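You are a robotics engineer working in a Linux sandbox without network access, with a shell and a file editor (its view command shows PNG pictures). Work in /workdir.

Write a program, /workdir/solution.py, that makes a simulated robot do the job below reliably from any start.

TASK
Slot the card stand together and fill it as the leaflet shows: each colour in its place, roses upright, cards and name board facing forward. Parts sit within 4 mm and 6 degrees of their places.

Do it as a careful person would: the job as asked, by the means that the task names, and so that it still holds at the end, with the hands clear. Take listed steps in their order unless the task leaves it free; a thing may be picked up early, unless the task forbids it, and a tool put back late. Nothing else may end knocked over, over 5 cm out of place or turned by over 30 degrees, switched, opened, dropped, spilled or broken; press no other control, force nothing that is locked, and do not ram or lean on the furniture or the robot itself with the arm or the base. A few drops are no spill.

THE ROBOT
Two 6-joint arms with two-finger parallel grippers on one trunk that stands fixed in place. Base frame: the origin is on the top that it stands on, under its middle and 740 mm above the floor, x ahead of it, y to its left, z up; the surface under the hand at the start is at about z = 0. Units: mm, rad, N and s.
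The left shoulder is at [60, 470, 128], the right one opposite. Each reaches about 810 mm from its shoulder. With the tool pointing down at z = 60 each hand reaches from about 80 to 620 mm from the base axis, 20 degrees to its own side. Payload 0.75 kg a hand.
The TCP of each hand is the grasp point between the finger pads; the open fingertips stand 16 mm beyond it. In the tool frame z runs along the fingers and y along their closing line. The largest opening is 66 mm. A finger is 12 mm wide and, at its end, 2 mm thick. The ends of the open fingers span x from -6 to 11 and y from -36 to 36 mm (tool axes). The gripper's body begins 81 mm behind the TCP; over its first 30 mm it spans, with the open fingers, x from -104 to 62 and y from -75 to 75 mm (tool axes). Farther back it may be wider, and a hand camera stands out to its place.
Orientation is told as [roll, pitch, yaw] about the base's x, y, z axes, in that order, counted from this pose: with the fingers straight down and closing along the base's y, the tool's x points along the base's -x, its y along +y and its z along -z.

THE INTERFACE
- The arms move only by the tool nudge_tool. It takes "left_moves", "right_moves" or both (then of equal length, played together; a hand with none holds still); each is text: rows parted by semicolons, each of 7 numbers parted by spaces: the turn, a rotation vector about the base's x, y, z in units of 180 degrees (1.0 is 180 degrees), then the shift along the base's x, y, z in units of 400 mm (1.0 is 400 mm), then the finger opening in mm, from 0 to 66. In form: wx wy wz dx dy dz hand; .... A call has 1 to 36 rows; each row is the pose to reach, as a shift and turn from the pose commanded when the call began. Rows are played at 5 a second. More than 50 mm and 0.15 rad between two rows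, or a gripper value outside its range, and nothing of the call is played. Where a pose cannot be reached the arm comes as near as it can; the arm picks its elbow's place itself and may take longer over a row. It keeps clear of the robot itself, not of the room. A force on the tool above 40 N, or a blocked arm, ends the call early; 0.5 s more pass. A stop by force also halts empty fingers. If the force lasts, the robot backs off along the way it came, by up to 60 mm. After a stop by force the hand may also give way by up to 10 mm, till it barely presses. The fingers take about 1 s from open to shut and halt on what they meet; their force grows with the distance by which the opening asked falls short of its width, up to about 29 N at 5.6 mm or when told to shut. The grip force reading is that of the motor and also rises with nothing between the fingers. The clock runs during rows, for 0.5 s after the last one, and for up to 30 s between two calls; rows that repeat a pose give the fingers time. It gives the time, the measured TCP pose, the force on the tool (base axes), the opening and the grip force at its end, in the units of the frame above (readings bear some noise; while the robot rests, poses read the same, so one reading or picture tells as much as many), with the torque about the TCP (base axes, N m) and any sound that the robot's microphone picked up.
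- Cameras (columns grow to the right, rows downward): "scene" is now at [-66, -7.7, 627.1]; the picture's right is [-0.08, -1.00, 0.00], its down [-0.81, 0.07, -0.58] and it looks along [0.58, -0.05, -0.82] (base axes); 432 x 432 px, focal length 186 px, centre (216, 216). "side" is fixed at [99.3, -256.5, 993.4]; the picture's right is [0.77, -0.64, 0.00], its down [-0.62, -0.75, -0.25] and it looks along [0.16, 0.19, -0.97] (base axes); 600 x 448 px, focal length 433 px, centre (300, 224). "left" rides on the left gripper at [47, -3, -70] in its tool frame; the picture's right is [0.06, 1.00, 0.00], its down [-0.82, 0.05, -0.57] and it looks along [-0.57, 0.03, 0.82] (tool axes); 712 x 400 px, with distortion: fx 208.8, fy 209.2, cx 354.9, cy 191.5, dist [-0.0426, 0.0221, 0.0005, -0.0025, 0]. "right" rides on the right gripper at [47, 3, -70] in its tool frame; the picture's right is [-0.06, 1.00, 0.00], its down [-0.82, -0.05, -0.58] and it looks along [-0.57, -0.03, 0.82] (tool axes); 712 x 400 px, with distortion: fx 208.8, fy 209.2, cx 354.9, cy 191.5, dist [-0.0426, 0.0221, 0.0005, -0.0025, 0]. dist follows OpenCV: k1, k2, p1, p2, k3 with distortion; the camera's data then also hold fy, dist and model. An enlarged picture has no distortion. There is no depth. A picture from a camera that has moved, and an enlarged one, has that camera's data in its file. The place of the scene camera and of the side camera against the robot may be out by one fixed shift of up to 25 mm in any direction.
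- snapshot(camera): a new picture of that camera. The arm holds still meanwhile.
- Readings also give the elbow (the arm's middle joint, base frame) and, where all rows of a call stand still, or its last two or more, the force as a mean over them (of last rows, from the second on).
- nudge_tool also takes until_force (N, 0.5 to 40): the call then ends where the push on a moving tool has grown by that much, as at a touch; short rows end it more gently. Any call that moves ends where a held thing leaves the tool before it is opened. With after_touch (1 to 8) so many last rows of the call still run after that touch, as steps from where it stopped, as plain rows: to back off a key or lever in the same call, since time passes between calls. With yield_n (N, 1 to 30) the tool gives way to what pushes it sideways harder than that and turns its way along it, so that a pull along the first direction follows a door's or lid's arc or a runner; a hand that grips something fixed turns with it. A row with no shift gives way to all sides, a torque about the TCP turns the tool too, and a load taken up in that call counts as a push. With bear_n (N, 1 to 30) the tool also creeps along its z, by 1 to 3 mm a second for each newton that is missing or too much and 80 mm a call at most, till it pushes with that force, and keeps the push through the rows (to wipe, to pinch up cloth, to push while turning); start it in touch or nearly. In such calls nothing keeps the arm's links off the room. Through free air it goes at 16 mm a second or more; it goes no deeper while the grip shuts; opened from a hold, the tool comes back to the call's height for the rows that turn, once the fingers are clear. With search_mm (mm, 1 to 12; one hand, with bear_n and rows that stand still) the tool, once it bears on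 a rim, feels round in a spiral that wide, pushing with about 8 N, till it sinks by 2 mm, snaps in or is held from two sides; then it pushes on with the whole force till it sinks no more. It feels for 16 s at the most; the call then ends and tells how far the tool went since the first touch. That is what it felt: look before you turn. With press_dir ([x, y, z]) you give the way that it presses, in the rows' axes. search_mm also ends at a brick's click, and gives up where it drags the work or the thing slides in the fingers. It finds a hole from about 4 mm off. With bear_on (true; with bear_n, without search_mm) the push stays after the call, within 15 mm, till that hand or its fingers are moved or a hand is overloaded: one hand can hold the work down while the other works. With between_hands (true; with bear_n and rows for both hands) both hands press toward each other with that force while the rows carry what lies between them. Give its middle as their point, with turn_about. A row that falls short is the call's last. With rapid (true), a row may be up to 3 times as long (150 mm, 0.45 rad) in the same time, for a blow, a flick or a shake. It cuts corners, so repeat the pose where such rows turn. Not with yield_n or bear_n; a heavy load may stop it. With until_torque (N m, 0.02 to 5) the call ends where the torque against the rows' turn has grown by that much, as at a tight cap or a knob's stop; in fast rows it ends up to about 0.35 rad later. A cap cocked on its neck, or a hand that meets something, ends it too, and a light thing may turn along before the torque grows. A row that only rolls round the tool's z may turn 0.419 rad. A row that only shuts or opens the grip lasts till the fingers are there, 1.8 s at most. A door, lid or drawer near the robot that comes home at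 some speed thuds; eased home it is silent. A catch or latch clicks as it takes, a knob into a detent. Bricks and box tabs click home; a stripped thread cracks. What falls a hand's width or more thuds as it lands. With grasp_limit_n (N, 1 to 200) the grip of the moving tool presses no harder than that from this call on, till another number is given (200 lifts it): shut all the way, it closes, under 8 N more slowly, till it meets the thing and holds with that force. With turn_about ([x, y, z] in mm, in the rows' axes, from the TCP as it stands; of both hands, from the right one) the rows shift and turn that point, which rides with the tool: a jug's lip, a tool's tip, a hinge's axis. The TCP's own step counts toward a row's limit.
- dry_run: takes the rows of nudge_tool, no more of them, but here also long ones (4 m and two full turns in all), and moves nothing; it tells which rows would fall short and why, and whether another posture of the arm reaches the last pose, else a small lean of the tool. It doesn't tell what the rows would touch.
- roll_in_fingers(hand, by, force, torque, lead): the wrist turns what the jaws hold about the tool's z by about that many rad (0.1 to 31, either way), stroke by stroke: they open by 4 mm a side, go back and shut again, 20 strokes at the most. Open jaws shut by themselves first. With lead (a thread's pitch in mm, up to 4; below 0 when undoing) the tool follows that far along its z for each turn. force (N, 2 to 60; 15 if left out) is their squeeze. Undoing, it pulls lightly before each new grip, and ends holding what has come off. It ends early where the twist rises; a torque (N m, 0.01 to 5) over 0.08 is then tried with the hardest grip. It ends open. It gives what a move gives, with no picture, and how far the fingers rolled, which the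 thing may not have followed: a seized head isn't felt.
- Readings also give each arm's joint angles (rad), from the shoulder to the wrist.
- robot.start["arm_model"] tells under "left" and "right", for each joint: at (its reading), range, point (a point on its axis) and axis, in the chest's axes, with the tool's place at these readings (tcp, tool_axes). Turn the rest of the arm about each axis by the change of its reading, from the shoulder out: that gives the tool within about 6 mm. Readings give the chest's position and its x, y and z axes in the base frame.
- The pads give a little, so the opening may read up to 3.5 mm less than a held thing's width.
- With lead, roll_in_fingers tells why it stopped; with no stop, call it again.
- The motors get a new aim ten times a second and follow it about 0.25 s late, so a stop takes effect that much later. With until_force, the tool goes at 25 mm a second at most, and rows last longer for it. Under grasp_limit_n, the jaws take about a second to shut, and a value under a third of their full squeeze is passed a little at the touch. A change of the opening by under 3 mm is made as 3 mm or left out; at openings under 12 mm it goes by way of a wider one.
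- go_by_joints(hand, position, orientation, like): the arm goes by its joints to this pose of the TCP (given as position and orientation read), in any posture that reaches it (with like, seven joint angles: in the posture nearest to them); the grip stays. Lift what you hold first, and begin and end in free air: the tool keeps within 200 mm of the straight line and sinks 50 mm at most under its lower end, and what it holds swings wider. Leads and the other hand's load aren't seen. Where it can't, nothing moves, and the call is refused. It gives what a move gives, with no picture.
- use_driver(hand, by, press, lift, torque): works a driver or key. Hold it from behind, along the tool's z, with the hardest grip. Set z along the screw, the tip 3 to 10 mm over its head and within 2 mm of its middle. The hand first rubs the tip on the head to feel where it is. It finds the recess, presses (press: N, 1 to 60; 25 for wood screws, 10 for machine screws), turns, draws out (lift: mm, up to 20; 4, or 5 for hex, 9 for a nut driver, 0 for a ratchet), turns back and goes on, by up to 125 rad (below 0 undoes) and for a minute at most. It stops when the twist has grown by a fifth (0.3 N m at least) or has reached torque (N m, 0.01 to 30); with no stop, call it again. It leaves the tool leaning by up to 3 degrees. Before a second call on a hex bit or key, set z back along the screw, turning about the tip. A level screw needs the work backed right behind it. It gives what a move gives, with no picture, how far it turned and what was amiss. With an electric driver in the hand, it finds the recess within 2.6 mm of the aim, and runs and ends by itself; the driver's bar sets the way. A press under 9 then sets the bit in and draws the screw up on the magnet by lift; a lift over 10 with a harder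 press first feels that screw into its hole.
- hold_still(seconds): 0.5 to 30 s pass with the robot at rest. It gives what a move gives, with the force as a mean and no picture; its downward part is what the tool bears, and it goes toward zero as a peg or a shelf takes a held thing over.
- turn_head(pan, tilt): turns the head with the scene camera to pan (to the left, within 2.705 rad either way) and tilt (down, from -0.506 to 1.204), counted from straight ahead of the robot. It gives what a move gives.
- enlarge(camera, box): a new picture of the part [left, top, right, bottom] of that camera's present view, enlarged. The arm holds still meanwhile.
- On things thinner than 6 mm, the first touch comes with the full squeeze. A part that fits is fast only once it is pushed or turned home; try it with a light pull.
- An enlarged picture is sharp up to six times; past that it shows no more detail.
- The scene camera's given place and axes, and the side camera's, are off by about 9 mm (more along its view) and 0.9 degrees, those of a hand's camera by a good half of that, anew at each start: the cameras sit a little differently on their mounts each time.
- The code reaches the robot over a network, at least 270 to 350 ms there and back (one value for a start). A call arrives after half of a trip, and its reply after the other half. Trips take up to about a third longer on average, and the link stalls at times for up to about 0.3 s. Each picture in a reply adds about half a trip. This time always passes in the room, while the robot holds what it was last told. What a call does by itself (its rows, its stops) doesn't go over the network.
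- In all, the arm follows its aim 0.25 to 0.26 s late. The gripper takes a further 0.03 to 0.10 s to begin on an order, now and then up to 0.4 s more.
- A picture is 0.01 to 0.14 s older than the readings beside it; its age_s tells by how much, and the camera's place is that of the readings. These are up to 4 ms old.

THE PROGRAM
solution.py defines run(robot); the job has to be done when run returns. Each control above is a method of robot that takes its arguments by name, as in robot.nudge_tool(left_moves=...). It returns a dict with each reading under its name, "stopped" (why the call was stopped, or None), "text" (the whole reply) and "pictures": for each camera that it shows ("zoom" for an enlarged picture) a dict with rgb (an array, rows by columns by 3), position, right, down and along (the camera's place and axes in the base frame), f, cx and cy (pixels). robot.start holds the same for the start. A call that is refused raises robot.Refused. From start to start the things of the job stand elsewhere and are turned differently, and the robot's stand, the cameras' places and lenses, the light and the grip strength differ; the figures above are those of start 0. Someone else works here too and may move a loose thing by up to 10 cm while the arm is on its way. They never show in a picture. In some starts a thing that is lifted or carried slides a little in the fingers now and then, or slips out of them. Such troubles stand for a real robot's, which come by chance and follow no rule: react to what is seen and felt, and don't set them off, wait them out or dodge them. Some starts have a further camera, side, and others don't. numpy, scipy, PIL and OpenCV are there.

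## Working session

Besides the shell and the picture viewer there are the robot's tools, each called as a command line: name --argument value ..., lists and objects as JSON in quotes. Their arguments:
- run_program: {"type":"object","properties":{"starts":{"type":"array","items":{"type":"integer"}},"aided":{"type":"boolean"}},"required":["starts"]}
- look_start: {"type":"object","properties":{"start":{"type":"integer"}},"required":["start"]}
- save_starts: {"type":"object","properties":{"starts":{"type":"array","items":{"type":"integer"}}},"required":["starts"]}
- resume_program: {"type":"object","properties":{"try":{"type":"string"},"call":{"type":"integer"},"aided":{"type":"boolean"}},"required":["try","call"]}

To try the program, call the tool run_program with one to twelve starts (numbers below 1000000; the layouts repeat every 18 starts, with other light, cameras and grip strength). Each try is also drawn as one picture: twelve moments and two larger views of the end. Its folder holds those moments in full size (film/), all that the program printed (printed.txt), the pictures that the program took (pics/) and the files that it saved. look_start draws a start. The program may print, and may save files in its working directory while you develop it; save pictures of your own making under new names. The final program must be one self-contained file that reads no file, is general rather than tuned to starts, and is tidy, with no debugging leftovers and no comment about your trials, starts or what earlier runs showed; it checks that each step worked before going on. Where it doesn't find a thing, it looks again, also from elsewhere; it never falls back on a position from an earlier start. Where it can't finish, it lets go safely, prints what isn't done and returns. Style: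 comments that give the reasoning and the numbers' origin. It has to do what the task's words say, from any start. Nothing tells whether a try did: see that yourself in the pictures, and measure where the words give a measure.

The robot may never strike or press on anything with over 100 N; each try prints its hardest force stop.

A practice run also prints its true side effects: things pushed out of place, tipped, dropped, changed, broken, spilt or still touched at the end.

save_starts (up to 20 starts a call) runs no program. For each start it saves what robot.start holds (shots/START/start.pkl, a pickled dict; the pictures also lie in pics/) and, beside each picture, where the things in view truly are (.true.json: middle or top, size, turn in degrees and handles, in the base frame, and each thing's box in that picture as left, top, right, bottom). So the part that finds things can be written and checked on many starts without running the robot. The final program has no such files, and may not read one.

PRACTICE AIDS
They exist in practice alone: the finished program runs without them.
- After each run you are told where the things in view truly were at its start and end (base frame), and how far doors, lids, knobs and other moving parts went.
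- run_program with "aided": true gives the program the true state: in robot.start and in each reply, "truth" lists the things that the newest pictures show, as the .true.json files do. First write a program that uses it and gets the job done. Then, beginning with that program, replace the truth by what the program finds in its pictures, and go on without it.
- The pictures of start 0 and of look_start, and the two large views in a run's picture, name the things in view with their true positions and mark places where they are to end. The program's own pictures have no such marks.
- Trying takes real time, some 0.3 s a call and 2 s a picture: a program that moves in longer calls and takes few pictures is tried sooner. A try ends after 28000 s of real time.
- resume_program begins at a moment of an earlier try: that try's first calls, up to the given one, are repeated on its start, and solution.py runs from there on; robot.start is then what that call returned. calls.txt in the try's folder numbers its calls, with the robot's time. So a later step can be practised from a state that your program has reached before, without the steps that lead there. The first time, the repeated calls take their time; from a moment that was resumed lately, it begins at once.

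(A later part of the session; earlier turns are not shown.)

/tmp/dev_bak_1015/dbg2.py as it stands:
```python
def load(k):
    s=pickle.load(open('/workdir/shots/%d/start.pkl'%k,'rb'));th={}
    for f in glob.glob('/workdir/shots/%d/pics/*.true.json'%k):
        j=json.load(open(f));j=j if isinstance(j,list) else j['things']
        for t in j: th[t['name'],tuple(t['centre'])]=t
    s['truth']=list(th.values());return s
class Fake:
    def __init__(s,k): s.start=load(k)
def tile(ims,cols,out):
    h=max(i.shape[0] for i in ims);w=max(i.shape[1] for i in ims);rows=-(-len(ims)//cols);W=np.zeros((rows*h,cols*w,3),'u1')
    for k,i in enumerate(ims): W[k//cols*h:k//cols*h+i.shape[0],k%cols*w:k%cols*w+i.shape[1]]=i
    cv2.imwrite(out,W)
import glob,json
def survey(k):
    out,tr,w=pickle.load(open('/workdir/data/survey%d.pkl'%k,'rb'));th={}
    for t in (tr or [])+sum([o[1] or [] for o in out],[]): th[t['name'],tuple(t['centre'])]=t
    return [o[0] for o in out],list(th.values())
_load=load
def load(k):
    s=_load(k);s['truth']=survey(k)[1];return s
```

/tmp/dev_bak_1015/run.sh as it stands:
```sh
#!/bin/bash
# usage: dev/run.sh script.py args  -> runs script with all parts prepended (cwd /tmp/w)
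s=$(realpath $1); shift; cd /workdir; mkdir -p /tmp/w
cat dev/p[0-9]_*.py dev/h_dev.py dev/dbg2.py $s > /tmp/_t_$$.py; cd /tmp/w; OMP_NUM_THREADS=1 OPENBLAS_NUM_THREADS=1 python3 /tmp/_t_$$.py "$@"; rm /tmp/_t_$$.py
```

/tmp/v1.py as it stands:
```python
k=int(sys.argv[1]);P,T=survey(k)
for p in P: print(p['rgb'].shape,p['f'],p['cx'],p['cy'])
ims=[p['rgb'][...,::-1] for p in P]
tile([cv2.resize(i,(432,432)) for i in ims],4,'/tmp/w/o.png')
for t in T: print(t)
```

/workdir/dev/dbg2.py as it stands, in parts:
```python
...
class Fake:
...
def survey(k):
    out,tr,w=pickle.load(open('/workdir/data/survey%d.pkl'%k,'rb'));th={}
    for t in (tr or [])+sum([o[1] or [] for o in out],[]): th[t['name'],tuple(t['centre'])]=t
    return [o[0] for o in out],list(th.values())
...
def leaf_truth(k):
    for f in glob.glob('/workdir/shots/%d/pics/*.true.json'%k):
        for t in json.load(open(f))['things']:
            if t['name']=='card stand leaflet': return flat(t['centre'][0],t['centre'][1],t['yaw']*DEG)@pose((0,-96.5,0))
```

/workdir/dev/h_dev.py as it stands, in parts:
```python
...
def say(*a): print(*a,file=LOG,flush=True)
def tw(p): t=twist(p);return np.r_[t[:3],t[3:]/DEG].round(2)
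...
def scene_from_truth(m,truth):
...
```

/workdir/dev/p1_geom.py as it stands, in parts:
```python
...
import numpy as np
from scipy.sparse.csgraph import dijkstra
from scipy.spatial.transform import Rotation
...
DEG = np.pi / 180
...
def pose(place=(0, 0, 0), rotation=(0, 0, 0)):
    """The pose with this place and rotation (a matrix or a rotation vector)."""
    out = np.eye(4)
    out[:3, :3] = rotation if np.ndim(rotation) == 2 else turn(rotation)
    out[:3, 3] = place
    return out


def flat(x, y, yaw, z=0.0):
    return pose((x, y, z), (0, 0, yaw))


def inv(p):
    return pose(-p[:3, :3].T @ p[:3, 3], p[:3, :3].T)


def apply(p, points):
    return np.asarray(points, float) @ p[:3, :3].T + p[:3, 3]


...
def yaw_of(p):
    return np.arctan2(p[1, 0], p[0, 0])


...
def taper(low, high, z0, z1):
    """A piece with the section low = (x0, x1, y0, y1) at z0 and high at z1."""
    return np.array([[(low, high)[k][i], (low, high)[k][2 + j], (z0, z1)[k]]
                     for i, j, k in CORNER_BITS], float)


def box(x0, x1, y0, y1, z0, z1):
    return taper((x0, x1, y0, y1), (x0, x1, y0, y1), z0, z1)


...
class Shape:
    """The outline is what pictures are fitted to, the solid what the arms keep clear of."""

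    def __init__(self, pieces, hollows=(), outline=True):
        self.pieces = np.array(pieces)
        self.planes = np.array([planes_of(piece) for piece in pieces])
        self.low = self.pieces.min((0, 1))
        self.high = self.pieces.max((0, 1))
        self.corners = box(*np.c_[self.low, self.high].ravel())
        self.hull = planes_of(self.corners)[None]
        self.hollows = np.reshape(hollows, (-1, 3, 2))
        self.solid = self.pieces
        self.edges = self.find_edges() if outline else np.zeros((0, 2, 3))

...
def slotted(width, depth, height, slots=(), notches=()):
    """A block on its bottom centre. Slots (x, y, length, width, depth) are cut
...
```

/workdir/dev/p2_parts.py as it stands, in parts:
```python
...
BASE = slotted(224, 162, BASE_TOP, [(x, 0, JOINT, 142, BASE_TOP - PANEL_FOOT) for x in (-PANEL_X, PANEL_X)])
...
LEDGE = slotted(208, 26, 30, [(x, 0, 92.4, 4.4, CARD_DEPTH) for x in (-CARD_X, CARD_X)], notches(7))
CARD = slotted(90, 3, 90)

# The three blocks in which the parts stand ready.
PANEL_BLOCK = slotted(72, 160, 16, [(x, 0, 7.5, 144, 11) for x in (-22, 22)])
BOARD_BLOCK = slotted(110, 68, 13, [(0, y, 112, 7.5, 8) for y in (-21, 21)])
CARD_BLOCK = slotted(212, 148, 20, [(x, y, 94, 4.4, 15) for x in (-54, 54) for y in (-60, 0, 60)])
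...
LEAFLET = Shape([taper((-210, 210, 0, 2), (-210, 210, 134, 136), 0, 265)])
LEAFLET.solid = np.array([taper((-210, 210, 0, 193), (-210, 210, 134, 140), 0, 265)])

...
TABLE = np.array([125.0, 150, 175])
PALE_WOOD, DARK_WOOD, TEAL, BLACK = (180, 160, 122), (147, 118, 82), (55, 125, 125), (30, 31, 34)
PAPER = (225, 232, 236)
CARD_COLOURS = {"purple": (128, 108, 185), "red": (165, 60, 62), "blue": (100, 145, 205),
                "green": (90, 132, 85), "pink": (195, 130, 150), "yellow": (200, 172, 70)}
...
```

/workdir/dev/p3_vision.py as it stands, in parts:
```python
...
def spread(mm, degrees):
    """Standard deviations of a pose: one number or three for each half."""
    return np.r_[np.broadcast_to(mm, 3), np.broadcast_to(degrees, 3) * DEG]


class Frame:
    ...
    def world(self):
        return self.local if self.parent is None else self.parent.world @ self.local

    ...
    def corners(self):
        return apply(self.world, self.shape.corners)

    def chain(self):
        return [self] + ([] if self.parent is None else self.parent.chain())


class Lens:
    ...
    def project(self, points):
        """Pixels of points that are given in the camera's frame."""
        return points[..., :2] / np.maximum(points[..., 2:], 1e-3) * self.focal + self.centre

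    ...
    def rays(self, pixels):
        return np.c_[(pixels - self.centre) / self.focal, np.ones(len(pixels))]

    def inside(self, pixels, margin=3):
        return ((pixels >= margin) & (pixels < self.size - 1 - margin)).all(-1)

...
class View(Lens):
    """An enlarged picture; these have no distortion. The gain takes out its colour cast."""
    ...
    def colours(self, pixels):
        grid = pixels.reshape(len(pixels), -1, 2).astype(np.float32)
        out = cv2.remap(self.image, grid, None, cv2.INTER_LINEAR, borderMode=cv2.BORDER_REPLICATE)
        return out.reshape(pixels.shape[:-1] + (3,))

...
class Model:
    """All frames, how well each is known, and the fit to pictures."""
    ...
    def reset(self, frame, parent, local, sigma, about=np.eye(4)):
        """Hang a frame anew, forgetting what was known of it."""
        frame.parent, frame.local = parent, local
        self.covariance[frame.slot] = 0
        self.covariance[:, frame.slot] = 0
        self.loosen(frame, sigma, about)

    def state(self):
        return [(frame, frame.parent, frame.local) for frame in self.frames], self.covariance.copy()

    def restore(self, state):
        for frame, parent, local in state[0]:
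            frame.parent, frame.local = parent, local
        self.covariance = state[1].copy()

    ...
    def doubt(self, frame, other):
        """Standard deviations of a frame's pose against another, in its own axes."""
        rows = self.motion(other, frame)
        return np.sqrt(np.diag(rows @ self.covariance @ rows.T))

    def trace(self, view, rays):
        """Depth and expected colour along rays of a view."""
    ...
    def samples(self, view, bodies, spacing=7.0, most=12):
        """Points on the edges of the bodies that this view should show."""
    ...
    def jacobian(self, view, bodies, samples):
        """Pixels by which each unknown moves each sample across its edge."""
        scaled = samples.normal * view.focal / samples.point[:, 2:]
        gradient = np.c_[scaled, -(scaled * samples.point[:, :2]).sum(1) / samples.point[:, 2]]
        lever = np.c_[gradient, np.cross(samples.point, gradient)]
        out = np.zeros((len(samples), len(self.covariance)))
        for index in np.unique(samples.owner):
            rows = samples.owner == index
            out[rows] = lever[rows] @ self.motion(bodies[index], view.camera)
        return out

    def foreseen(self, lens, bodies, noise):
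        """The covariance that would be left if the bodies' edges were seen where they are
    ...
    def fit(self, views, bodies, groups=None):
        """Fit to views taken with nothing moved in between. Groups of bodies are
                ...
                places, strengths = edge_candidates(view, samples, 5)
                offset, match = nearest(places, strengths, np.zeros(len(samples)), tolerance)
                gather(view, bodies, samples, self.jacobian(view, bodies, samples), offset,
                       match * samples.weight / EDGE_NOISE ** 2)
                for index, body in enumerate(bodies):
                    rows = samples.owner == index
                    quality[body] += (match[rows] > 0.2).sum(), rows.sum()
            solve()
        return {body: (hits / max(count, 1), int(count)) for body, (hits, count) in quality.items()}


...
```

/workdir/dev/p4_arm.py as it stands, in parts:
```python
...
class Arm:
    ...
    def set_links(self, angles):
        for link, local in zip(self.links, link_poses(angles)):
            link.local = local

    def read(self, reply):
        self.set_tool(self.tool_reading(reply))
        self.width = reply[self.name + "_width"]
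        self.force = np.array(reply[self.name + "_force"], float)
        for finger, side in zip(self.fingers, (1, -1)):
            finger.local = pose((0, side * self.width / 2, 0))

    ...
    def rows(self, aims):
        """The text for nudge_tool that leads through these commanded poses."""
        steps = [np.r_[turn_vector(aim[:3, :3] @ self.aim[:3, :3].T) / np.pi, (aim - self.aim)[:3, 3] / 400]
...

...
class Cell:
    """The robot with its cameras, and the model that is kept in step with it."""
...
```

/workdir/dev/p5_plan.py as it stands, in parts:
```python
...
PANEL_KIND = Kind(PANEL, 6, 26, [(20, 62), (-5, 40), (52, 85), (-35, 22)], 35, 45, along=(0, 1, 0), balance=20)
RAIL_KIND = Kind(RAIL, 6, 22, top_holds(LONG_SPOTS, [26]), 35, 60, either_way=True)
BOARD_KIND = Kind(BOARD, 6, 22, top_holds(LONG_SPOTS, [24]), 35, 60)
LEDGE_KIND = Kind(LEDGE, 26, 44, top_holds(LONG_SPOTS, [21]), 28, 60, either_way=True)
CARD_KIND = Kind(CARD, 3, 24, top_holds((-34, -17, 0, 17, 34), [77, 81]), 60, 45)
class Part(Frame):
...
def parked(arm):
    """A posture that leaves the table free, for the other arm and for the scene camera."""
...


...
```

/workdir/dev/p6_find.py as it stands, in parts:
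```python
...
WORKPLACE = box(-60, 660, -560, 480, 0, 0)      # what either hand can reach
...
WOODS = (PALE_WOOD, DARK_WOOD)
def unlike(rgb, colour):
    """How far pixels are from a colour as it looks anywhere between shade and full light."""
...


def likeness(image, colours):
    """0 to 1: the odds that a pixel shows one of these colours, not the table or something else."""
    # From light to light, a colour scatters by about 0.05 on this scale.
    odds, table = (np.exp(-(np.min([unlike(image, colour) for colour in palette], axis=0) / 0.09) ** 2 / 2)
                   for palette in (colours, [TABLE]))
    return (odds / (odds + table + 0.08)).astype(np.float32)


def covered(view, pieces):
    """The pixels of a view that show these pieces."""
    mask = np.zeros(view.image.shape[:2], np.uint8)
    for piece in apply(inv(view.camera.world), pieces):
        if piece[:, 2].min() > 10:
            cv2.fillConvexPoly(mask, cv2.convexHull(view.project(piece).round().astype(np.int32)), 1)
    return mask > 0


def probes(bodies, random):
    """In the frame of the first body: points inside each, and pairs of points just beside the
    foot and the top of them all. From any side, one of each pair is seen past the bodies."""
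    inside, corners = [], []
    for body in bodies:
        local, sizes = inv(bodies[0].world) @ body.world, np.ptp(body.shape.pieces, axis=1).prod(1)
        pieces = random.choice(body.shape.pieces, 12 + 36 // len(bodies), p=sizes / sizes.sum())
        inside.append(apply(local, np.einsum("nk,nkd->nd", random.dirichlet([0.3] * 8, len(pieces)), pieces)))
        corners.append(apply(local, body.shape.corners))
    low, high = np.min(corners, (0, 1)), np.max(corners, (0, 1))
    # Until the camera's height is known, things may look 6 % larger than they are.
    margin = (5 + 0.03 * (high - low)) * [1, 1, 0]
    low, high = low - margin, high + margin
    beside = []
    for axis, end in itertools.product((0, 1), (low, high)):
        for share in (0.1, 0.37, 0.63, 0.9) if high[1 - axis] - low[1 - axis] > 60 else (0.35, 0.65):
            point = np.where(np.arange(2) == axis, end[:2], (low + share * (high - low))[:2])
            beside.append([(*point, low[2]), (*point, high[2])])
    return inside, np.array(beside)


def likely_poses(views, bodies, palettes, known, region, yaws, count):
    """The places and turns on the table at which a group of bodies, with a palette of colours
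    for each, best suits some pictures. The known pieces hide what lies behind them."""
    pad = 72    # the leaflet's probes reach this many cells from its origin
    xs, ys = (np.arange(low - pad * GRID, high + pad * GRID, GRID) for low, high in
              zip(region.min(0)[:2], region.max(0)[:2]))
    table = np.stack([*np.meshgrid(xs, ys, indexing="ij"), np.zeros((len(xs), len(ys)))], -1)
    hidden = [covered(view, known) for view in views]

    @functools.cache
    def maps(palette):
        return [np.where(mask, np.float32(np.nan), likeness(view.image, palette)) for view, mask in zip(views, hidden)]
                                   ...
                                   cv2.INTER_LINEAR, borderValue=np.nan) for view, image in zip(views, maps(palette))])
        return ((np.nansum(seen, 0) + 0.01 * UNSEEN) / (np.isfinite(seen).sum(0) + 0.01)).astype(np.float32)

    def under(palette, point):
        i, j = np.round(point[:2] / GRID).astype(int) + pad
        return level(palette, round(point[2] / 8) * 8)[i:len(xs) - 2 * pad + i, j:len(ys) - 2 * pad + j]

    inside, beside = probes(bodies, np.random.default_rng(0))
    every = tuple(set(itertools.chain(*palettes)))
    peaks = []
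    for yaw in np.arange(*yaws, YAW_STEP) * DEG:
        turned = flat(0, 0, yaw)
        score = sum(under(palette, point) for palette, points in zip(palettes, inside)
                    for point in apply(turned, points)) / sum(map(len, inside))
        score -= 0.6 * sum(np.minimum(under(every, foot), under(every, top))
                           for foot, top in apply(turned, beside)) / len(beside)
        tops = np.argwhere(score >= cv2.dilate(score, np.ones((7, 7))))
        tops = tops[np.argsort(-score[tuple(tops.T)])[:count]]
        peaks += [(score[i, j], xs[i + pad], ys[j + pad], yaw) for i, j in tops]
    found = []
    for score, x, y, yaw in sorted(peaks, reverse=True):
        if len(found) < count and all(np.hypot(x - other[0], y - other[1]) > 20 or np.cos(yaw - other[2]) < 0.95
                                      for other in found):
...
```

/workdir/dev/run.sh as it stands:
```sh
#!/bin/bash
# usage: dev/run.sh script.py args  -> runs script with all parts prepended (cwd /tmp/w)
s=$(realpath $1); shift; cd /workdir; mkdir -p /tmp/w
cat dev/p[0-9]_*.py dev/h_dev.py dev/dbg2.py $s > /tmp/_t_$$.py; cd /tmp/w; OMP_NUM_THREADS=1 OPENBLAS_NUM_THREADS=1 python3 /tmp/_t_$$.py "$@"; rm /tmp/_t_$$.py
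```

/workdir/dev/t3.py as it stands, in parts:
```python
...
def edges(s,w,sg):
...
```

```bash
cd /workdir; python3 - <<'E'
s=open('dev/p1_geom.py').read()
s=s.replace('''    """The outline is what pictures are fitted to, the solid what the arms keep clear of."""
''','''    """The edges are what pictures are fitted to, the solid what the arms keep clear of,
    and the plain pieces are where the shape's own colour shows."""
''')
s=s.replace("        self.solid = self.pieces\n","        self.solid = self.plain = self.pieces\n")
open('dev/p1_geom.py','w').write(s)
s=open('dev/p2_parts.py').read()
s=s.replace('''CARD = slotted(90, 3, 90)
''','''CARD = slotted(90, 3, 90)
CARD.plain = np.array([box(-43, 43, -1, 1, 78, 88), box(-43, -36, -1, 1, 50, 78), box(36, 43, -1, 1, 50, 78)])
''')
s=s.replace('''LEAFLET.solid =''','''LEAFLET.plain = np.array([taper((-205, 205, 2, 3), (-205, 205, 10, 11), 4, 20)])
LEAFLET.solid =''')
open('dev/p2_parts.py','w').write(s)
s=open('dev/p6_find.py').read()
s=s.replace("np.ptp(body.shape.pieces, axis=1)","np.ptp(body.shape.plain, axis=1)").replace("random.choice(body.shape.pieces,","random.choice(body.shape.plain,")
s=s.replace("        corners.append(apply(local, body.shape.corners))\n    low, high = np.min(corners, (0, 1)), np.max(corners, (0, 1))","        corners.extend(apply(local, body.shape.plain))\n    low, high = np.min(corners, (0, 1)), np.max(corners, (0, 1))")
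s=s.replace("pad = 72    # the leaflet's probes reach this many cells from its origin","pad = 60    # cells; the leaflet's probes reach furthest from the origin")
s+='''

AWAY = pose((0, 0, -9000))      # where a thing is kept in the model until it is found
CARD_PALETTE = tuple(CARD_COLOURS.values())


class Finder:
    """The things of the job, and the search for those that stand on the table."""

    def __init__(self, cell):
        self.cell, self.model = cell, cell.model
        self.base = self.add(Frame("base", None, AWAY, BASE, DARK_WOOD))
        blocks = [self.add(Frame(name + " block", None, AWAY, shape, DARK_WOOD)) for name, shape in
                  (("panel", PANEL_BLOCK), ("card", CARD_BLOCK), ("board", BOARD_BLOCK))]
        # The parts stand in slots with a little play; the cards lean by 3 degrees either way.
        self.panels = [self.add(Part("panel", blocks[0], pose((x, 0, 5)), PANEL_KIND, PALE_WOOD),
                                spread((0.4, 1, 0), (0, 0.5, 0.3))) for x in (-22, 22)]
        self.cards = [self.add(Part("card", blocks[1], pose((x, y, 5)), CARD_KIND, BLACK),
                               spread((1, 0.5, 0), (3, 0, 0.3))) for x in (-54, 54) for y in (-60, 0, 60)]
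        self.board, self.rail = (self.add(Part(name, blocks[2], pose((0, y, 5)), kind, colour),
                                          spread((1.5, 0.4, 0), (1, 0, 0.3))) for name, y, kind, colour in
                                 (("name board", -21, BOARD_KIND, TEAL), ("back rail", 21, RAIL_KIND, PALE_WOOD)))
        self.ledges = [self.add(Part("ledge", None, AWAY, LEDGE_KIND, PALE_WOOD)) for _ in range(3)]
        self.leaflet = self.add(Frame("leaflet", None, AWAY, LEAFLET, PAPER))
        # The plainest to see come first: they correct the camera's pose and account for clutter.
        self.roots = [self.base, *blocks, *self.ledges, self.leaflet]

    def add(self, frame, sigma=spread(0, 0)):
        return self.model.add(frame, sigma)

    def group(self, root):
        """A thing and all that rests on it."""
        return [body for body in self.model.frames if root in body.chain()]

    def palette(self, body):
        if body in self.cards:
            return CARD_PALETTE
        return WOODS if tuple(body.colour) in WOODS else (tuple(body.colour),)

    def locate(self, root, views, region=WORKPLACE):
        """Search a region for a thing that stands on the table; tells whether it was found."""
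        model, bodies = self.model, self.group(root)
        lost = model.state()
        known = np.concatenate([apply(body.world, body.shape.solid) for body in model.frames
                                if body.shape is not None and body not in bodies and body.world[2, 3] > -999])
        yaws = (-130, -50) if root is self.leaflet else (0, 360)    # it faces the robot
        if root is self.base or root.shape in (LEDGE, CARD_BLOCK):
            yaws = (0, 180)
        best = (0.0, lost)
        for x, y, yaw, sc in likely_poses(views, bodies, [self.palette(body) for body in bodies], known, region, yaws, 6):
            model.restore(lost)
            model.reset(root, None, flat(x, y, yaw), spread((60, 60, 0), (0, 0, 3)))
            # The place found holds against the cameras, whose own poses may be far more in doubt.
            seeing = [view for view in views if view.inside(view.pixels(root.corners)).any()]
            for view in seeing:
                model.covariance = model.foreseen(view, [root], 40)
            if self.cards[0] in bodies:
                self.read_colours(seeing)
            matches = np.array(list(model.fit(seeing, bodies).values()))
            share = matches.prod(1).sum() / (matches[:, 1].sum() + 10)
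            say('  try', root.name, int(x), int(y), int(yaw / DEG), round(sc, 2), '->', tw(root.world)[[0, 1, 5]], round(share, 2), matches[:, 1].sum())  #DEV
            best = max(best, (share, model.state()), key=lambda item: item[0])
            if share > 0.98:
                break
        model.restore(best[1] if best[0] > 0.6 else lost)
        return best[0] > 0.6

    def seen_colours(self, view, body, points):
        """The colours at those points of a body's faces that a view shows."""
        local = apply(inv(view.camera.world) @ body.world, points)
        pixels = view.project(local)
        shown = view.inside(pixels) & (self.model.trace(view, view.rays(pixels))[0] > local[:, 2] - 0.5)
        return view.colours(pixels[:, None])[shown, 0]

    def read_colours(self, views):
        """Give each card its colour, by the band along its top; there is one of each."""
        band = np.mgrid[-40:41:10, -1.5:2:3, 80:89:4].reshape(3, -1).T
        costs = []
        for card in self.cards:
            seen = np.concatenate([self.seen_colours(view, card, band) for view in views])
            costs.append([np.minimum(unlike(seen, colour), 0.3).sum() / (len(seen) + 1) for colour in CARD_PALETTE])
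        for card, index in zip(self.cards, linear_sum_assignment(costs)[1]):
            card.name, card.colour = list(CARD_COLOURS)[index], np.array(CARD_PALETTE[index], float)
'''
open('dev/p6_find.py','w').write(s)
s=open('dev/p1_geom.py').read()
s=s.replace("from scipy.sparse.csgraph","from scipy.optimize import linear_sum_assignment\nfrom scipy.sparse.csgraph")
open('dev/p1_geom.py','w').write(s)
E
cat > dev/t12.py <<'E'
for k in map(int,sys.argv[1:]):
    LOG=open('log%d.txt'%k,'w')
    r=Fake(k);c=Cell(r);B,kit=scene_from_truth(Model(),r.start['truth']);P,T=survey(k);vs=[View(p,c.scene,c.gains[c.scene]) for p in P[1:7]]
    for a in c.arms: a.set_links(parked(a))
    f=Finder(c);t0=time.process_time();ok=[f.locate(x,vs) for x in f.roots];out=[]
    ref=B['base'].world;own=f.base.world
    if np.cos(yaw_of(ref)-yaw_of(own))<0: own=own@flat(0,0,np.pi)
    A=ref@inv(own)
    for x,ts,sym in zip(f.roots[1:],[['pb'],['cb'],['bb']]+[['ledge0','ledge1','ledge2']]*3+[['leaf']],[360,180,360,180,180,180,360]):
        if ts==['leaf']:
            if leaf_truth(k) is None: out.append('leaf '+str(tw(A@x.world)[[0,1,5]].round()));continue
            B['leaf']=Frame('',None,leaf_truth(k))
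        w=A@x.world;e=min((np.linalg.norm((w-B[t].world)[:3,3]),abs((np.degrees(yaw_of(w)-yaw_of(B[t].world))+sym/2)%sym-sym/2)) for t in ts)
        out.append('%s %d/%d'%(x.name[:3],*e))
    print(k,'%.0fs'%(time.process_time()-t0),''.join('+' if o else '-' for o in ok),' | '.join(out),''.join(x.name[:2] for x in f.cards))
E
(dev/run.sh dev/t12.py 0 1 2 3 4 5 6 7 8 & dev/run.sh dev/t12.py 9 10 11 12 13 14 15 16 17; wait) 2>&1| sort -n | cut -c1-250
```

```text
0 19s ++++++++ pan 1/0 | car 2/0 | boa 0/0 | led 1/0 | led 0/0 | led 1/0 | leaf [ 535. -147.  -94.] grpiblyerepu
1 19s ++++++++ pan 1/0 | car 2/0 | boa 2/0 | led 1/0 | led 1/0 | led 1/0 | leaf [ 552. -210.  -91.] blyepugrpire
2 19s ++++++++ pan 1/0 | car 0/0 | boa 2/0 | led 1/0 | led 1/0 | led 1/0 | leaf [ 503. -181.  -89.] pugrpiblyere
3 20s ++++++++ pan 4/0 | car 1/0 | boa 3/0 | led 1/0 | led 2/0 | led 2/1 | leaf [ 536. -182.  -92.] yepugrreblpi
4 17s ++++++++ pan 1/0 | car 1/0 | boa 2/0 | led 1/0 | led 1/0 | led 1/0 | leaf [ 522. -254.  -85.] pugrpiblyere
5 17s ++++++++ pan 1/0 | car 0/0 | boa 0/0 | led 0/0 | led 0/0 | led 0/0 | leaf [ 532. -289.  -94.] grpiblyerepu
6 17s ++++++++ pan 2/0 | car 2/0 | boa 1/0 | led 1/0 | led 1/0 | led 0/0 | leaf [ 545. -174.  -86.] grpiblrepuye
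7 18s ++++++++ pan 3/0 | car 2/0 | boa 3/0 | led 2/0 | led 2/0 | led 2/0 | leaf [535. -80. -87.] yepiblgrrepu
8 18s ++++++++ pan 2/0 | car 0/0 | boa 1/0 | led 1/0 | led 1/0 | led 1/0 | leaf [ 529. -173.  -83.] blpigryerepu
9 19s ++++++++ pan 1/0 | car 0/0 | boa 1/0 | led 1/0 | led 1/0 | led 0/0 | leaf [ 552. -131.  -90.] grpiblyerepu
10 19s ++++++++ pan 1/0 | car 1/0 | boa 2/0 | led 2/0 | led 2/0 | led 2/0 | lea 5/0 grpiblpureye
11 19s ++++++++ pan 2/0 | car 1/0 | boa 1/0 | led 0/0 | led 0/0 | led 0/0 | leaf [ 485. -172.  -90.] grpiblyerepu
12 19s ++++++++ pan 1/0 | car 1/0 | boa 1/0 | led 1/0 | led 1/0 | led 1/0 | lea 5/0 blgrpipuyere
13 18s +++++++- pan 0/0 | car 0/0 | boa 1/0 | led 1/0 | led 0/0 | led 1/0 | lea 9013/92 blgrpipuyere
14 17s +++++++- pan 0/0 | car 0/0 | boa 1/0 | led 0/0 | led 1/0 | led 0/0 | leaf [10. -6. -0.] grpiblyerepu
15 17s ++++++++ pan 0/0 | car 1/0 | boa 1/0 | led 2/0 | led 2/0 | led 2/0 | leaf [ 539. -234.  -95.] grpiblpuyere
16 19s ++++++++ pan 2/0 | car 1/0 | boa 2/0 | led 2/0 | led 1/0 | led 1/0 | leaf [ 527. -192.  -87.] grpiblyerepu
17 18s ++++++++ pan 2/0 | car 1/0 | boa 2/0 | led 2/0 | led 2/0 | led 2/0 | leaf [ 505. -286.  -88.] blpirepugrye
```

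```bash
cd /tmp/w; for k in 1 13; do cut -c1-100 log$k.txt | awk '{printf "%s; ", $0} NR%3==0{print ""}' | sed 's/  try //g; s/  */ /g'; done; cat > /tmp/st.py <<'E'
import re,collections
D=collections.defaultdict(list)
for k in range(18):
    L=[l.split() for l in open('/tmp/w/log%d.txt'%k)]
    for i in range(0,len(L),6):
        g=L[i:i+6];s=[float(x[-2]) for x in g];b=max(s);D[g[0][1]].append((b,[j for j,v in enumerate(s) if v>b-.03][0]))
for n,v in D.items(): print(n,' '.join('%.2f/%d'%x for x in v))
E
python3 /tmp/st.py
```

```text
base 364 -68 0 0.9 -> [359.8 -73.03 1.93] 0.97 282.0; base 368 -76 176 0.85 -> [ 360.25 -73.66 -178.31] 0.97 282.0; base 368 -72 152 0.79 -> [378.73 -71.57 153.16] 0.09 299.0; 
base 580 136 172 0.78 -> [590.98 133.3 172.87] 0.21 204.0; base 356 -108 148 0.77 -> [ 350.32 -109.7 147.05] 0.13 355.0; base 360 -84 20 0.77 -> [354.8 -81.56 17.59] 0.18 322.0; 
panel block 516 152 196 0.89 -> [ 521.69 146.71 -157.99] 0.91 289.0; panel block 572 124 100 0.89 -> [590.46 109.2 99.61] 0.29 192.0; panel block 556 140 124 0.86 -> [567.89 139.49 124.05] 0.19 196.0; 
panel block 528 152 176 0.86 -> [521.09 146.93 174.04] 0.23 253.0; panel block 576 144 132 0.85 -> [564.54 145.04 130.16] 0.19 200.0; panel block 540 128 80 0.85 -> [550.02 130.51 83.19] 0.18 223.0; 
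card block 276 180 96 0.67 -> [279.59 183.66 97.81] 0.89 924.0; card block 264 164 116 0.5 -> [267.48 159.9 116.19] 0.24 1005.0; card block 276 152 8 0.49 -> [277.65 152.42 7.69] 0.22 829.0; 
card block 296 180 36 0.49 -> [291.94 179.27 37.53] 0.22 937.0; card block 292 204 4 0.49 -> [309.06 203.16 7.81] 0.22 837.0; card block 248 148 12 0.49 -> [252.52 147.77 7.53] 0.19 789.0; 
board block 432 -332 268 0.64 -> [ 432.08 -326.78 -90.32] 0.9 291.0; board block 440 -312 280 0.59 -> [ 436.58 -321.95 -89.61] 0.9 291.0; board block 368 -292 80 0.58 -> [ 361.34 -298.95 79.13] 0.3 404.0; 
board block 440 -360 272 0.56 -> [ 433.09 -326.61 -90.12] 0.9 291.0; board block 352 -284 44 0.54 -> [ 351.83 -280.01 43.94] 0.24 418.0; board block 292 -288 80 0.54 -> [ 302.06 -296.28 78.55] 0.37 405.0; 
ledge 184 -288 92 0.91 -> [ 184.21 -281.77 93.02] 0.96 272.0; ledge 348 -296 80 0.9 -> [ 345.95 -298.25 78.97] 0.96 281.0; ledge 276 -296 84 0.9 -> [ 276.15 -291.76 86.25] 0.96 274.0; 
ledge 340 -340 84 0.81 -> [ 339.35 -335.14 79.22] 0.76 251.0; ledge 344 -316 88 0.8 -> [ 346.44 -295.35 79.4 ] 0.96 281.0; ledge 276 -332 92 0.79 -> [ 275.57 -318.99 86.64] 0.81 247.0; 
ledge 184 -280 92 0.91 -> [ 184.34 -281.16 93.08] 0.96 272.0; ledge 276 -296 84 0.89 -> [ 276.41 -291.27 86.3 ] 0.96 274.0; ledge 188 -328 96 0.79 -> [ 187.99 -329.86 93.27] 0.74 227.0; 
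ledge 276 -328 92 0.78 -> [ 275.86 -318.48 86.67] 0.81 247.0; ledge 276 -364 92 0.69 -> [ 274.35 -340.9 86.64] 0.74 221.0; ledge 600 -348 124 0.69 -> [ 618.9 -364.61 125.73] 0.4 111.0; 
ledge 276 -296 84 0.9 -> [ 276.13 -291.09 86.25] 0.96 274.0; ledge 272 -328 84 0.77 -> [ 273.46 -329.08 86.2 ] 0.79 242.0; ledge 600 -348 124 0.69 -> [ 617.96 -365.08 125.95] 0.4 111.0; 
ledge 276 -364 92 0.68 -> [ 273.89 -341.15 86.56] 0.74 221.0; ledge 280 -256 76 0.66 -> [ 277.93 -253.14 85.87] 0.77 285.0; ledge 272 -276 72 0.64 -> [ 268.37 -287.07 71.13] 0.25 283.0; 
leaflet 536 -176 -94 0.69 -> [ 540.47 -189.37 -91.71] 0.52 61.0; leaflet 644 -324 -74 0.63 -> [ 680.41 -310.52 -75.31] 0.17 60.0; leaflet 612 -264 -58 0.63 -> [ 615.95 -263.09 -59.46] 0.27 60.0; 
leaflet 648 -160 -90 0.62 -> [ 694.12 -151.18 -91.49] 0.59 56.0; leaflet 532 -244 -90 0.62 -> [ 539.55 -212.37 -91.65] 0.8 61.0; leaflet 532 -212 -94 0.61 -> [ 539.37 -212.56 -91.81] 0.8 61.0; 
base 220 56 8 0.91 -> [220.35 53.54 6.8 ] 0.96 238.0; base 216 40 28 0.82 -> [214.48 37.87 26.94] 0.12 274.0; base 260 352 59 0.8 -> [264.19 372.23 56.39] 0.52 315.0; 
base 220 48 172 0.8 -> [ 240.83 51.75 -174.27] 0.71 249.0; base 180 44 8 0.78 -> [165.43 44.86 6.73] 0.47 244.0; base 228 60 152 0.78 -> [225.06 55.14 151.23] 0.09 314.0; 
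panel block 528 288 148 0.9 -> [532.55 286.83 148.73] 0.93 219.0; panel block 548 264 116 0.89 -> [556.59 265.44 117.9 ] 0.29 268.0; panel block 544 268 96 0.86 -> [542.46 272.08 97.3 ] 0.26 252.0; 
panel block 224 284 52 0.83 -> [219.6 304.09 55.33] 0.33 435.0; panel block 520 296 176 0.83 -> [522.16 301.31 175.27] 0.26 231.0; panel block 192 344 324 0.8 -> [212.09 353.72 -34.03] 0.56 456.0; 
card block 244 336 56 0.54 -> [257.88 351.13 56.04] 0.94 716.0; card block 260 356 52 0.51 -> [259.17 350.24 55.79] 0.93 719.0; card block 228 316 48 0.44 -> [235.99 311.74 55.64] 0.57 742.0; 
card block 212 288 56 0.44 -> [213.78 288.46 55.76] 0.43 723.0; card block 308 316 52 0.41 -> [309.68 316.66 55.76] 0.5 723.0; card block 288 296 56 0.37 -> [296.04 298.93 56.14] 0.26 748.0; 
board block 416 -228 256 0.64 -> [ 414.04 -224.71 -103.79] 0.95 443.0; board block 424 -208 256 0.6 -> [ 414.48 -223.68 -103.76] 0.96 443.0; board block 412 -256 264 0.59 -> [ 412.44 -222.3 -103.36] 0.95 443.0; 
board block 428 -228 276 0.53 -> [ 427.22 -228.91 -85.41] 0.3 417.0; board block 304 -160 104 0.51 -> [ 298.22 -165.37 106.95] 0.37 443.0; board block 476 -164 184 0.5 -> [ 482.02 -168.84 -175.57] 0.25 293.0; 
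ledge 300 -180 104 0.9 -> [ 298.2 -177.28 106.66] 0.96 300.0; ledge 48 -216 59 0.89 -> [ 47.21 -211.67 58.9 ] 0.95 180.0; ledge 196 -172 80 0.87 -> [ 192.69 -176.36 80.42] 0.97 322.0; 
ledge 188 -220 84 0.78 -> [ 186.57 -215.77 80.59] 0.79 326.0; ledge 312 -216 108 0.78 -> [ 310.36 -214.11 106.79] 0.81 307.0; ledge 28 -248 59 0.78 -> [ 27.66 -244.11 58.92] 0.76 173.0; 
ledge 300 -180 104 0.9 -> [ 298.47 -177.03 106.66] 0.96 300.0; ledge 48 -216 59 0.89 -> [ 47.31 -211.48 58.88] 0.95 180.0; ledge 312 -212 112 0.82 -> [ 311.64 -213.15 106.98] 0.81 307.0; 
ledge 28 -248 59 0.78 -> [ 27.73 -243.9 58.9 ] 0.76 173.0; ledge 56 -196 68 0.68 -> [ 49.59 -211.9 59.3 ] 0.95 180.0; ledge 316 -248 100 0.67 -> [ 316.98 -241.6 106.39] 0.74 297.0; 
ledge 44 -220 59 0.89 -> [ 46.44 -211.9 58.76] 0.95 180.0; ledge 28 -244 56 0.78 -> [ 24.01 -247.56 58.6 ] 0.74 170.0; ledge 56 -196 68 0.68 -> [ 48.59 -212.71 59.16] 0.95 180.0; 
ledge 52 -200 48 0.66 -> [ 42.58 -212.29 58.16] 0.95 180.0; ledge 552 -176 116 0.64 -> [ 561.08 -169.35 114.56] 0.32 141.0; ledge 568 -168 136 0.62 -> [ 571.08 -174.83 134.25] 0.34 138.0; 
leaflet 612 32 -94 0.65 -> [605.88 53.34 -92.77] 0.3 66.0; leaflet 644 48 -102 0.63 -> [ 635.54 54.94 -101.36] 0.16 71.0; leaflet 564 -56 -58 0.62 -> [576.82 -46.18 -59.03] 0.22 92.0; 
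leaflet 616 12 -82 0.61 -> [623.22 10.97 -84.76] 0.2 72.0; leaflet 600 -124 -82 0.61 -> [631.83 -83.71 -88.5 ] 0.52 50.0; leaflet 616 64 -106 0.6 -> [ 620.54 63.94 -106.54] 0.17 95.0; 
base 0.94/0 0.97/0 0.98/0 0.94/0 0.93/0 0.98/0 0.95/0 0.94/0 0.94/0 0.96/0 0.97/0 0.95/0 0.95/0 0.96/0 0.97/0 0.97/0 0.95/0 0.96/0
panel 0.90/0 0.91/0 0.85/1 0.91/1 0.90/0 0.89/0 0.90/0 0.93/1 0.94/0 0.92/1 0.90/0 0.72/1 0.90/0 0.93/0 0.85/1 0.91/0 0.94/0 0.84/0
card 0.93/0 0.89/0 0.91/0 0.93/0 0.93/0 0.88/0 0.85/0 0.90/0 0.82/0 0.82/0 0.93/0 0.92/0 0.88/0 0.94/0 0.88/0 0.92/0 0.91/0 0.84/0
board 0.90/0 0.90/0 0.94/0 0.89/1 0.91/0 0.88/0 0.92/0 0.94/1 0.90/0 0.94/0 0.92/0 0.95/0 0.95/0 0.96/0 0.94/1 0.87/0 0.87/0 0.90/1
ledge 0.96/0 0.96/0 0.94/0 0.96/0 0.96/0 0.96/0 0.95/0 0.94/0 0.94/0 0.97/0 0.96/0 0.96/0 0.96/0 0.95/0 0.93/0 0.96/0 0.95/0 0.94/0 0.96/0 0.96/0 0.94/0 0.96/0 0.95/0 0.96/0 0.96/0 0.96/0 0.95/0 0.97/0 0.96/0 0.95/0 0.96/0 0.95/0 0.94/0 0.96/0 0.96/0 0.88/0 0.97/1 0.95/0 0.93/0 0.97/0 0.96/0 0.95/0 0.97/0 0.97/0 0.96/0 0.95/0 0.94/0 0.93/0 0.97/0 0.96/0 0.95/0 0.96/0 0.96/0 0.94/0
leaflet 0.71/3 0.80/4 0.79/0 0.80/2 0.77/0 0.80/0 0.76/0 0.82/1 0.77/4 0.82/0 0.79/0 0.74/0 0.78/1 0.52/4 0.44/0 0.80/5 0.78/1 0.82/2
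```

```bash
cd /workdir; python3 - <<'E'
s=open('dev/p6_find.py').read()
a=s.index('def likeness');b=s.index('def covered')
s=s[:a]+'''def likeness(image, colours):
    """0 to 1: the odds that a pixel shows one of these colours, not the table, paper or something else."""
    rivals = [colour for colour in (tuple(TABLE), PAPER) if colour not in colours]
    # From light to light, a colour scatters by about 0.05 on this scale.
    odds, others = (np.exp(-(np.min([unlike(image, colour) for colour in palette], axis=0) / 0.09) ** 2 / 2)
                    for palette in (colours, rivals))
    return (odds / (odds + others + 0.08)).astype(np.float32)


'''+s[b:]
s=s.replace("    every = tuple(set(itertools.chain(*palettes)))\n","    bare = (tuple(TABLE),)\n")
s=s.replace("score -= 0.6 * sum(np.minimum(under(every, foot), under(every, top))","score += 0.6 * sum(np.maximum(under(bare, foot), under(bare, top))")
s=s.replace('''            if self.cards[0] in bodies:
                self.read_colours(seeing)
            matches = np.array(list(model.fit(seeing, bodies).values()))
''','''            if self.cards[0] in bodies:
                # The edges are told by their colours, and the colours are read between the edges.
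                guess = model.state()
                self.read_colours(seeing)
                model.fit(seeing, bodies)
                self.read_colours(seeing)
                model.restore(guess)
            matches = np.array(list(model.fit(seeing, bodies).values()))
''')
s=s.replace('''            if share > 0.98:
                break
        model.restore(best[1] if best[0] > 0.6 else lost)
''','''            if share > 0.98:
                break
        model.restore(best[1] if best[0] > 0.6 else lost)
        if self.cards[0] in bodies:
            self.read_colours(views)
''')
open('dev/p6_find.py','w').write(s)
s=open('dev/p3_vision.py').read()
s=s.replace('''                    rows = samples.owner == index
                    quality[body] += (match[rows] > 0.2).sum(), rows.sum()
''','''                    counts = samples.weight ** 2 * (samples.owner == index)     # long edges count for no more
                    quality[body] += counts @ (match > 0.2), counts.sum()
''')
s=s.replace("return {body: (hits / max(count, 1), int(count)) for","return {body: (hits / max(count, 1), count) for")
open('dev/p3_vision.py','w').write(s)
s=open('dev/p6_find.py').read()
s=s.replace("(matches[:, 1].sum() + 10)","(matches[:, 1].sum() + 3)").replace("round(share, 2), matches[:, 1].sum())","round(share, 2), int(matches[:, 1].sum()))")
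open('dev/p6_find.py','w').write(s)
E
(dev/run.sh dev/t12.py 0 1 2 3 4 5 6 7 8 & dev/run.sh dev/t12.py 9 10 11 12 13 14 15 16 17; wait) 2>&1| sort -n | cut -c1-250; python3 /tmp/st.py | cut -c1-200
```

```text
0 23s ++++++++ pan 1/0 | car 1/0 | boa 0/0 | led 1/0 | led 0/0 | led 1/0 | leaf [ 535. -147.  -94.] grpiblyerepu
1 23s ++++++++ pan 1/0 | car 2/0 | boa 2/0 | led 1/0 | led 1/0 | led 2/0 | leaf [ 552. -210.  -91.] grpiblyerepu
2 23s ++++++++ pan 1/0 | car 0/0 | boa 2/0 | led 1/0 | led 1/0 | led 1/0 | leaf [ 503. -181.  -89.] grpiblyerepu
3 24s ++++++++ pan 4/0 | car 1/0 | boa 2/0 | led 1/0 | led 2/1 | led 2/0 | leaf [ 536. -182.  -92.] grpiblyerepu
4 22s ++++++++ pan 1/0 | car 1/0 | boa 2/0 | led 1/0 | led 1/0 | led 1/0 | leaf [ 522. -254.  -85.] grpiblyerepu
5 21s ++++++++ pan 1/0 | car 0/0 | boa 0/0 | led 0/0 | led 0/0 | led 0/0 | leaf [ 532. -289.  -94.] grpiblyerepu
6 22s ++++++++ pan 2/0 | car 2/0 | boa 1/0 | led 1/0 | led 1/0 | led 0/0 | leaf [ 545. -174.  -86.] grpiblyerepu
7 22s ++++++++ pan 3/0 | car 2/0 | boa 3/0 | led 2/0 | led 2/0 | led 2/0 | leaf [535. -80. -87.] grpiblyerepu
8 24s ++++++++ pan 2/0 | car 0/0 | boa 1/0 | led 1/0 | led 1/0 | led 1/0 | leaf [ 529. -173.  -83.] grpiblyerepu
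9 23s ++++++++ pan 1/0 | car 0/0 | boa 0/0 | led 1/0 | led 1/0 | led 0/0 | leaf [ 552. -131.  -90.] grpiblyerepu
10 23s ++++++++ pan 1/0 | car 1/0 | boa 1/0 | led 2/0 | led 2/0 | led 2/0 | lea 5/0 grpiblyerepu
11 23s ++++++++ pan 2/0 | car 1/0 | boa 1/0 | led 0/0 | led 0/0 | led 0/0 | leaf [ 485. -172.  -90.] grpiblyerepu
12 23s ++++++++ pan 1/0 | car 1/0 | boa 1/0 | led 1/0 | led 1/0 | led 1/0 | lea 5/0 grpiblyerepu
13 23s +-++++++ pan 9020/148 | car 0/0 | boa 1/0 | led 1/0 | led 0/0 | led 1/0 | lea 4/0 grpiblyerepu
14 22s +++++++- pan 0/0 | car 0/0 | boa 1/0 | led 0/0 | led 1/0 | led 0/0 | leaf [14. -1. -1.] grpiblyerepu
15 21s ++++++++ pan 0/0 | car 1/0 | boa 1/0 | led 2/0 | led 2/0 | led 2/0 | leaf [ 539. -234.  -95.] grpiblyerepu
16 22s ++++++++ pan 2/0 | car 1/0 | boa 2/0 | led 2/0 | led 1/0 | led 1/0 | leaf [ 527. -192.  -87.] grpiblyerepu
17 24s ++++++++ pan 2/0 | car 1/0 | boa 2/0 | led 2/0 | led 2/0 | led 2/0 | leaf [ 505. -286.  -88.] grpiblyerepu
base 0.94/0 0.97/0 0.98/0 0.94/0 0.93/0 0.98/0 0.95/1 0.95/0 0.94/0 0.96/0 0.97/0 0.94/0 0.95/0 0.96/0 0.97/0 0.97/0 0.95/0 0.96/0
panel 0.92/1 0.93/0 0.92/0 0.94/0 0.89/1 0.92/0 0.92/0 0.94/0 0.94/0 0.92/0 0.92/0 0.83/0 0.91/1 0.43/0 0.89/1 0.93/0 0.94/0 0.86/0
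card 0.93/0 0.91/0 0.92/0 0.94/0 0.94/0 0.91/0 0.87/0 0.91/0 0.83/0 0.86/0 0.94/0 0.94/0 0.90/0 0.94/0 0.86/0 0.93/0 0.93/0 0.88/0
board 0.91/0 0.91/0 0.95/0 0.90/1 0.93/0 0.93/0 0.94/0 0.93/0 0.92/0 0.94/0 0.92/0 0.97/0 0.94/0 0.96/0 0.92/1 0.88/1 0.88/0 0.91/1
ledge 0.97/0 0.97/0 0.95/0 0.96/0 0.97/0 0.94/0 0.95/0 0.95/0 0.93/0 0.98/0 0.97/0 0.97/0 0.97/0 0.97/0 0.93/0 0.97/0 0.96/0 0.93/0 0.97/0 0.97/0 0.94/0 0.96/0 0.94/0 0.93/0 0.97/0 0.97/0 0.95/0 0.98/
leaflet 0.70/0 0.75/1 0.75/0 0.78/0 0.75/0 0.78/0 0.73/0 0.80/0 0.78/0 0.81/0 0.81/1 0.72/0 0.75/0 0.85/1 0.26/2 0.79/2 0.75/0 0.80/0
```

```bash
cd /workdir; tail -6 /tmp/w/log14.txt; dev/run.sh /tmp/v1.py 14 >/dev/null
```

```text
  try leaflet 624 120 -66 1.1 -> [628.12 121.85 -67.24] 0.1 15
  try leaflet 632 88 -54 1.09 -> [637.56  95.49 -53.57] 0.09 26
  try leaflet 608 68 -78 1.08 -> [600.08  60.54 -78.4 ] 0.26 21
  try leaflet 648 104 -54 1.08 -> [636.5   97.34 -54.29] 0.06 26
  try leaflet 592 84 -82 1.06 -> [615.93  98.03 -84.07] 0.24 19
  try leaflet 612 92 -54 1.06 -> [591.94  78.66 -52.78] 0.13 30
```

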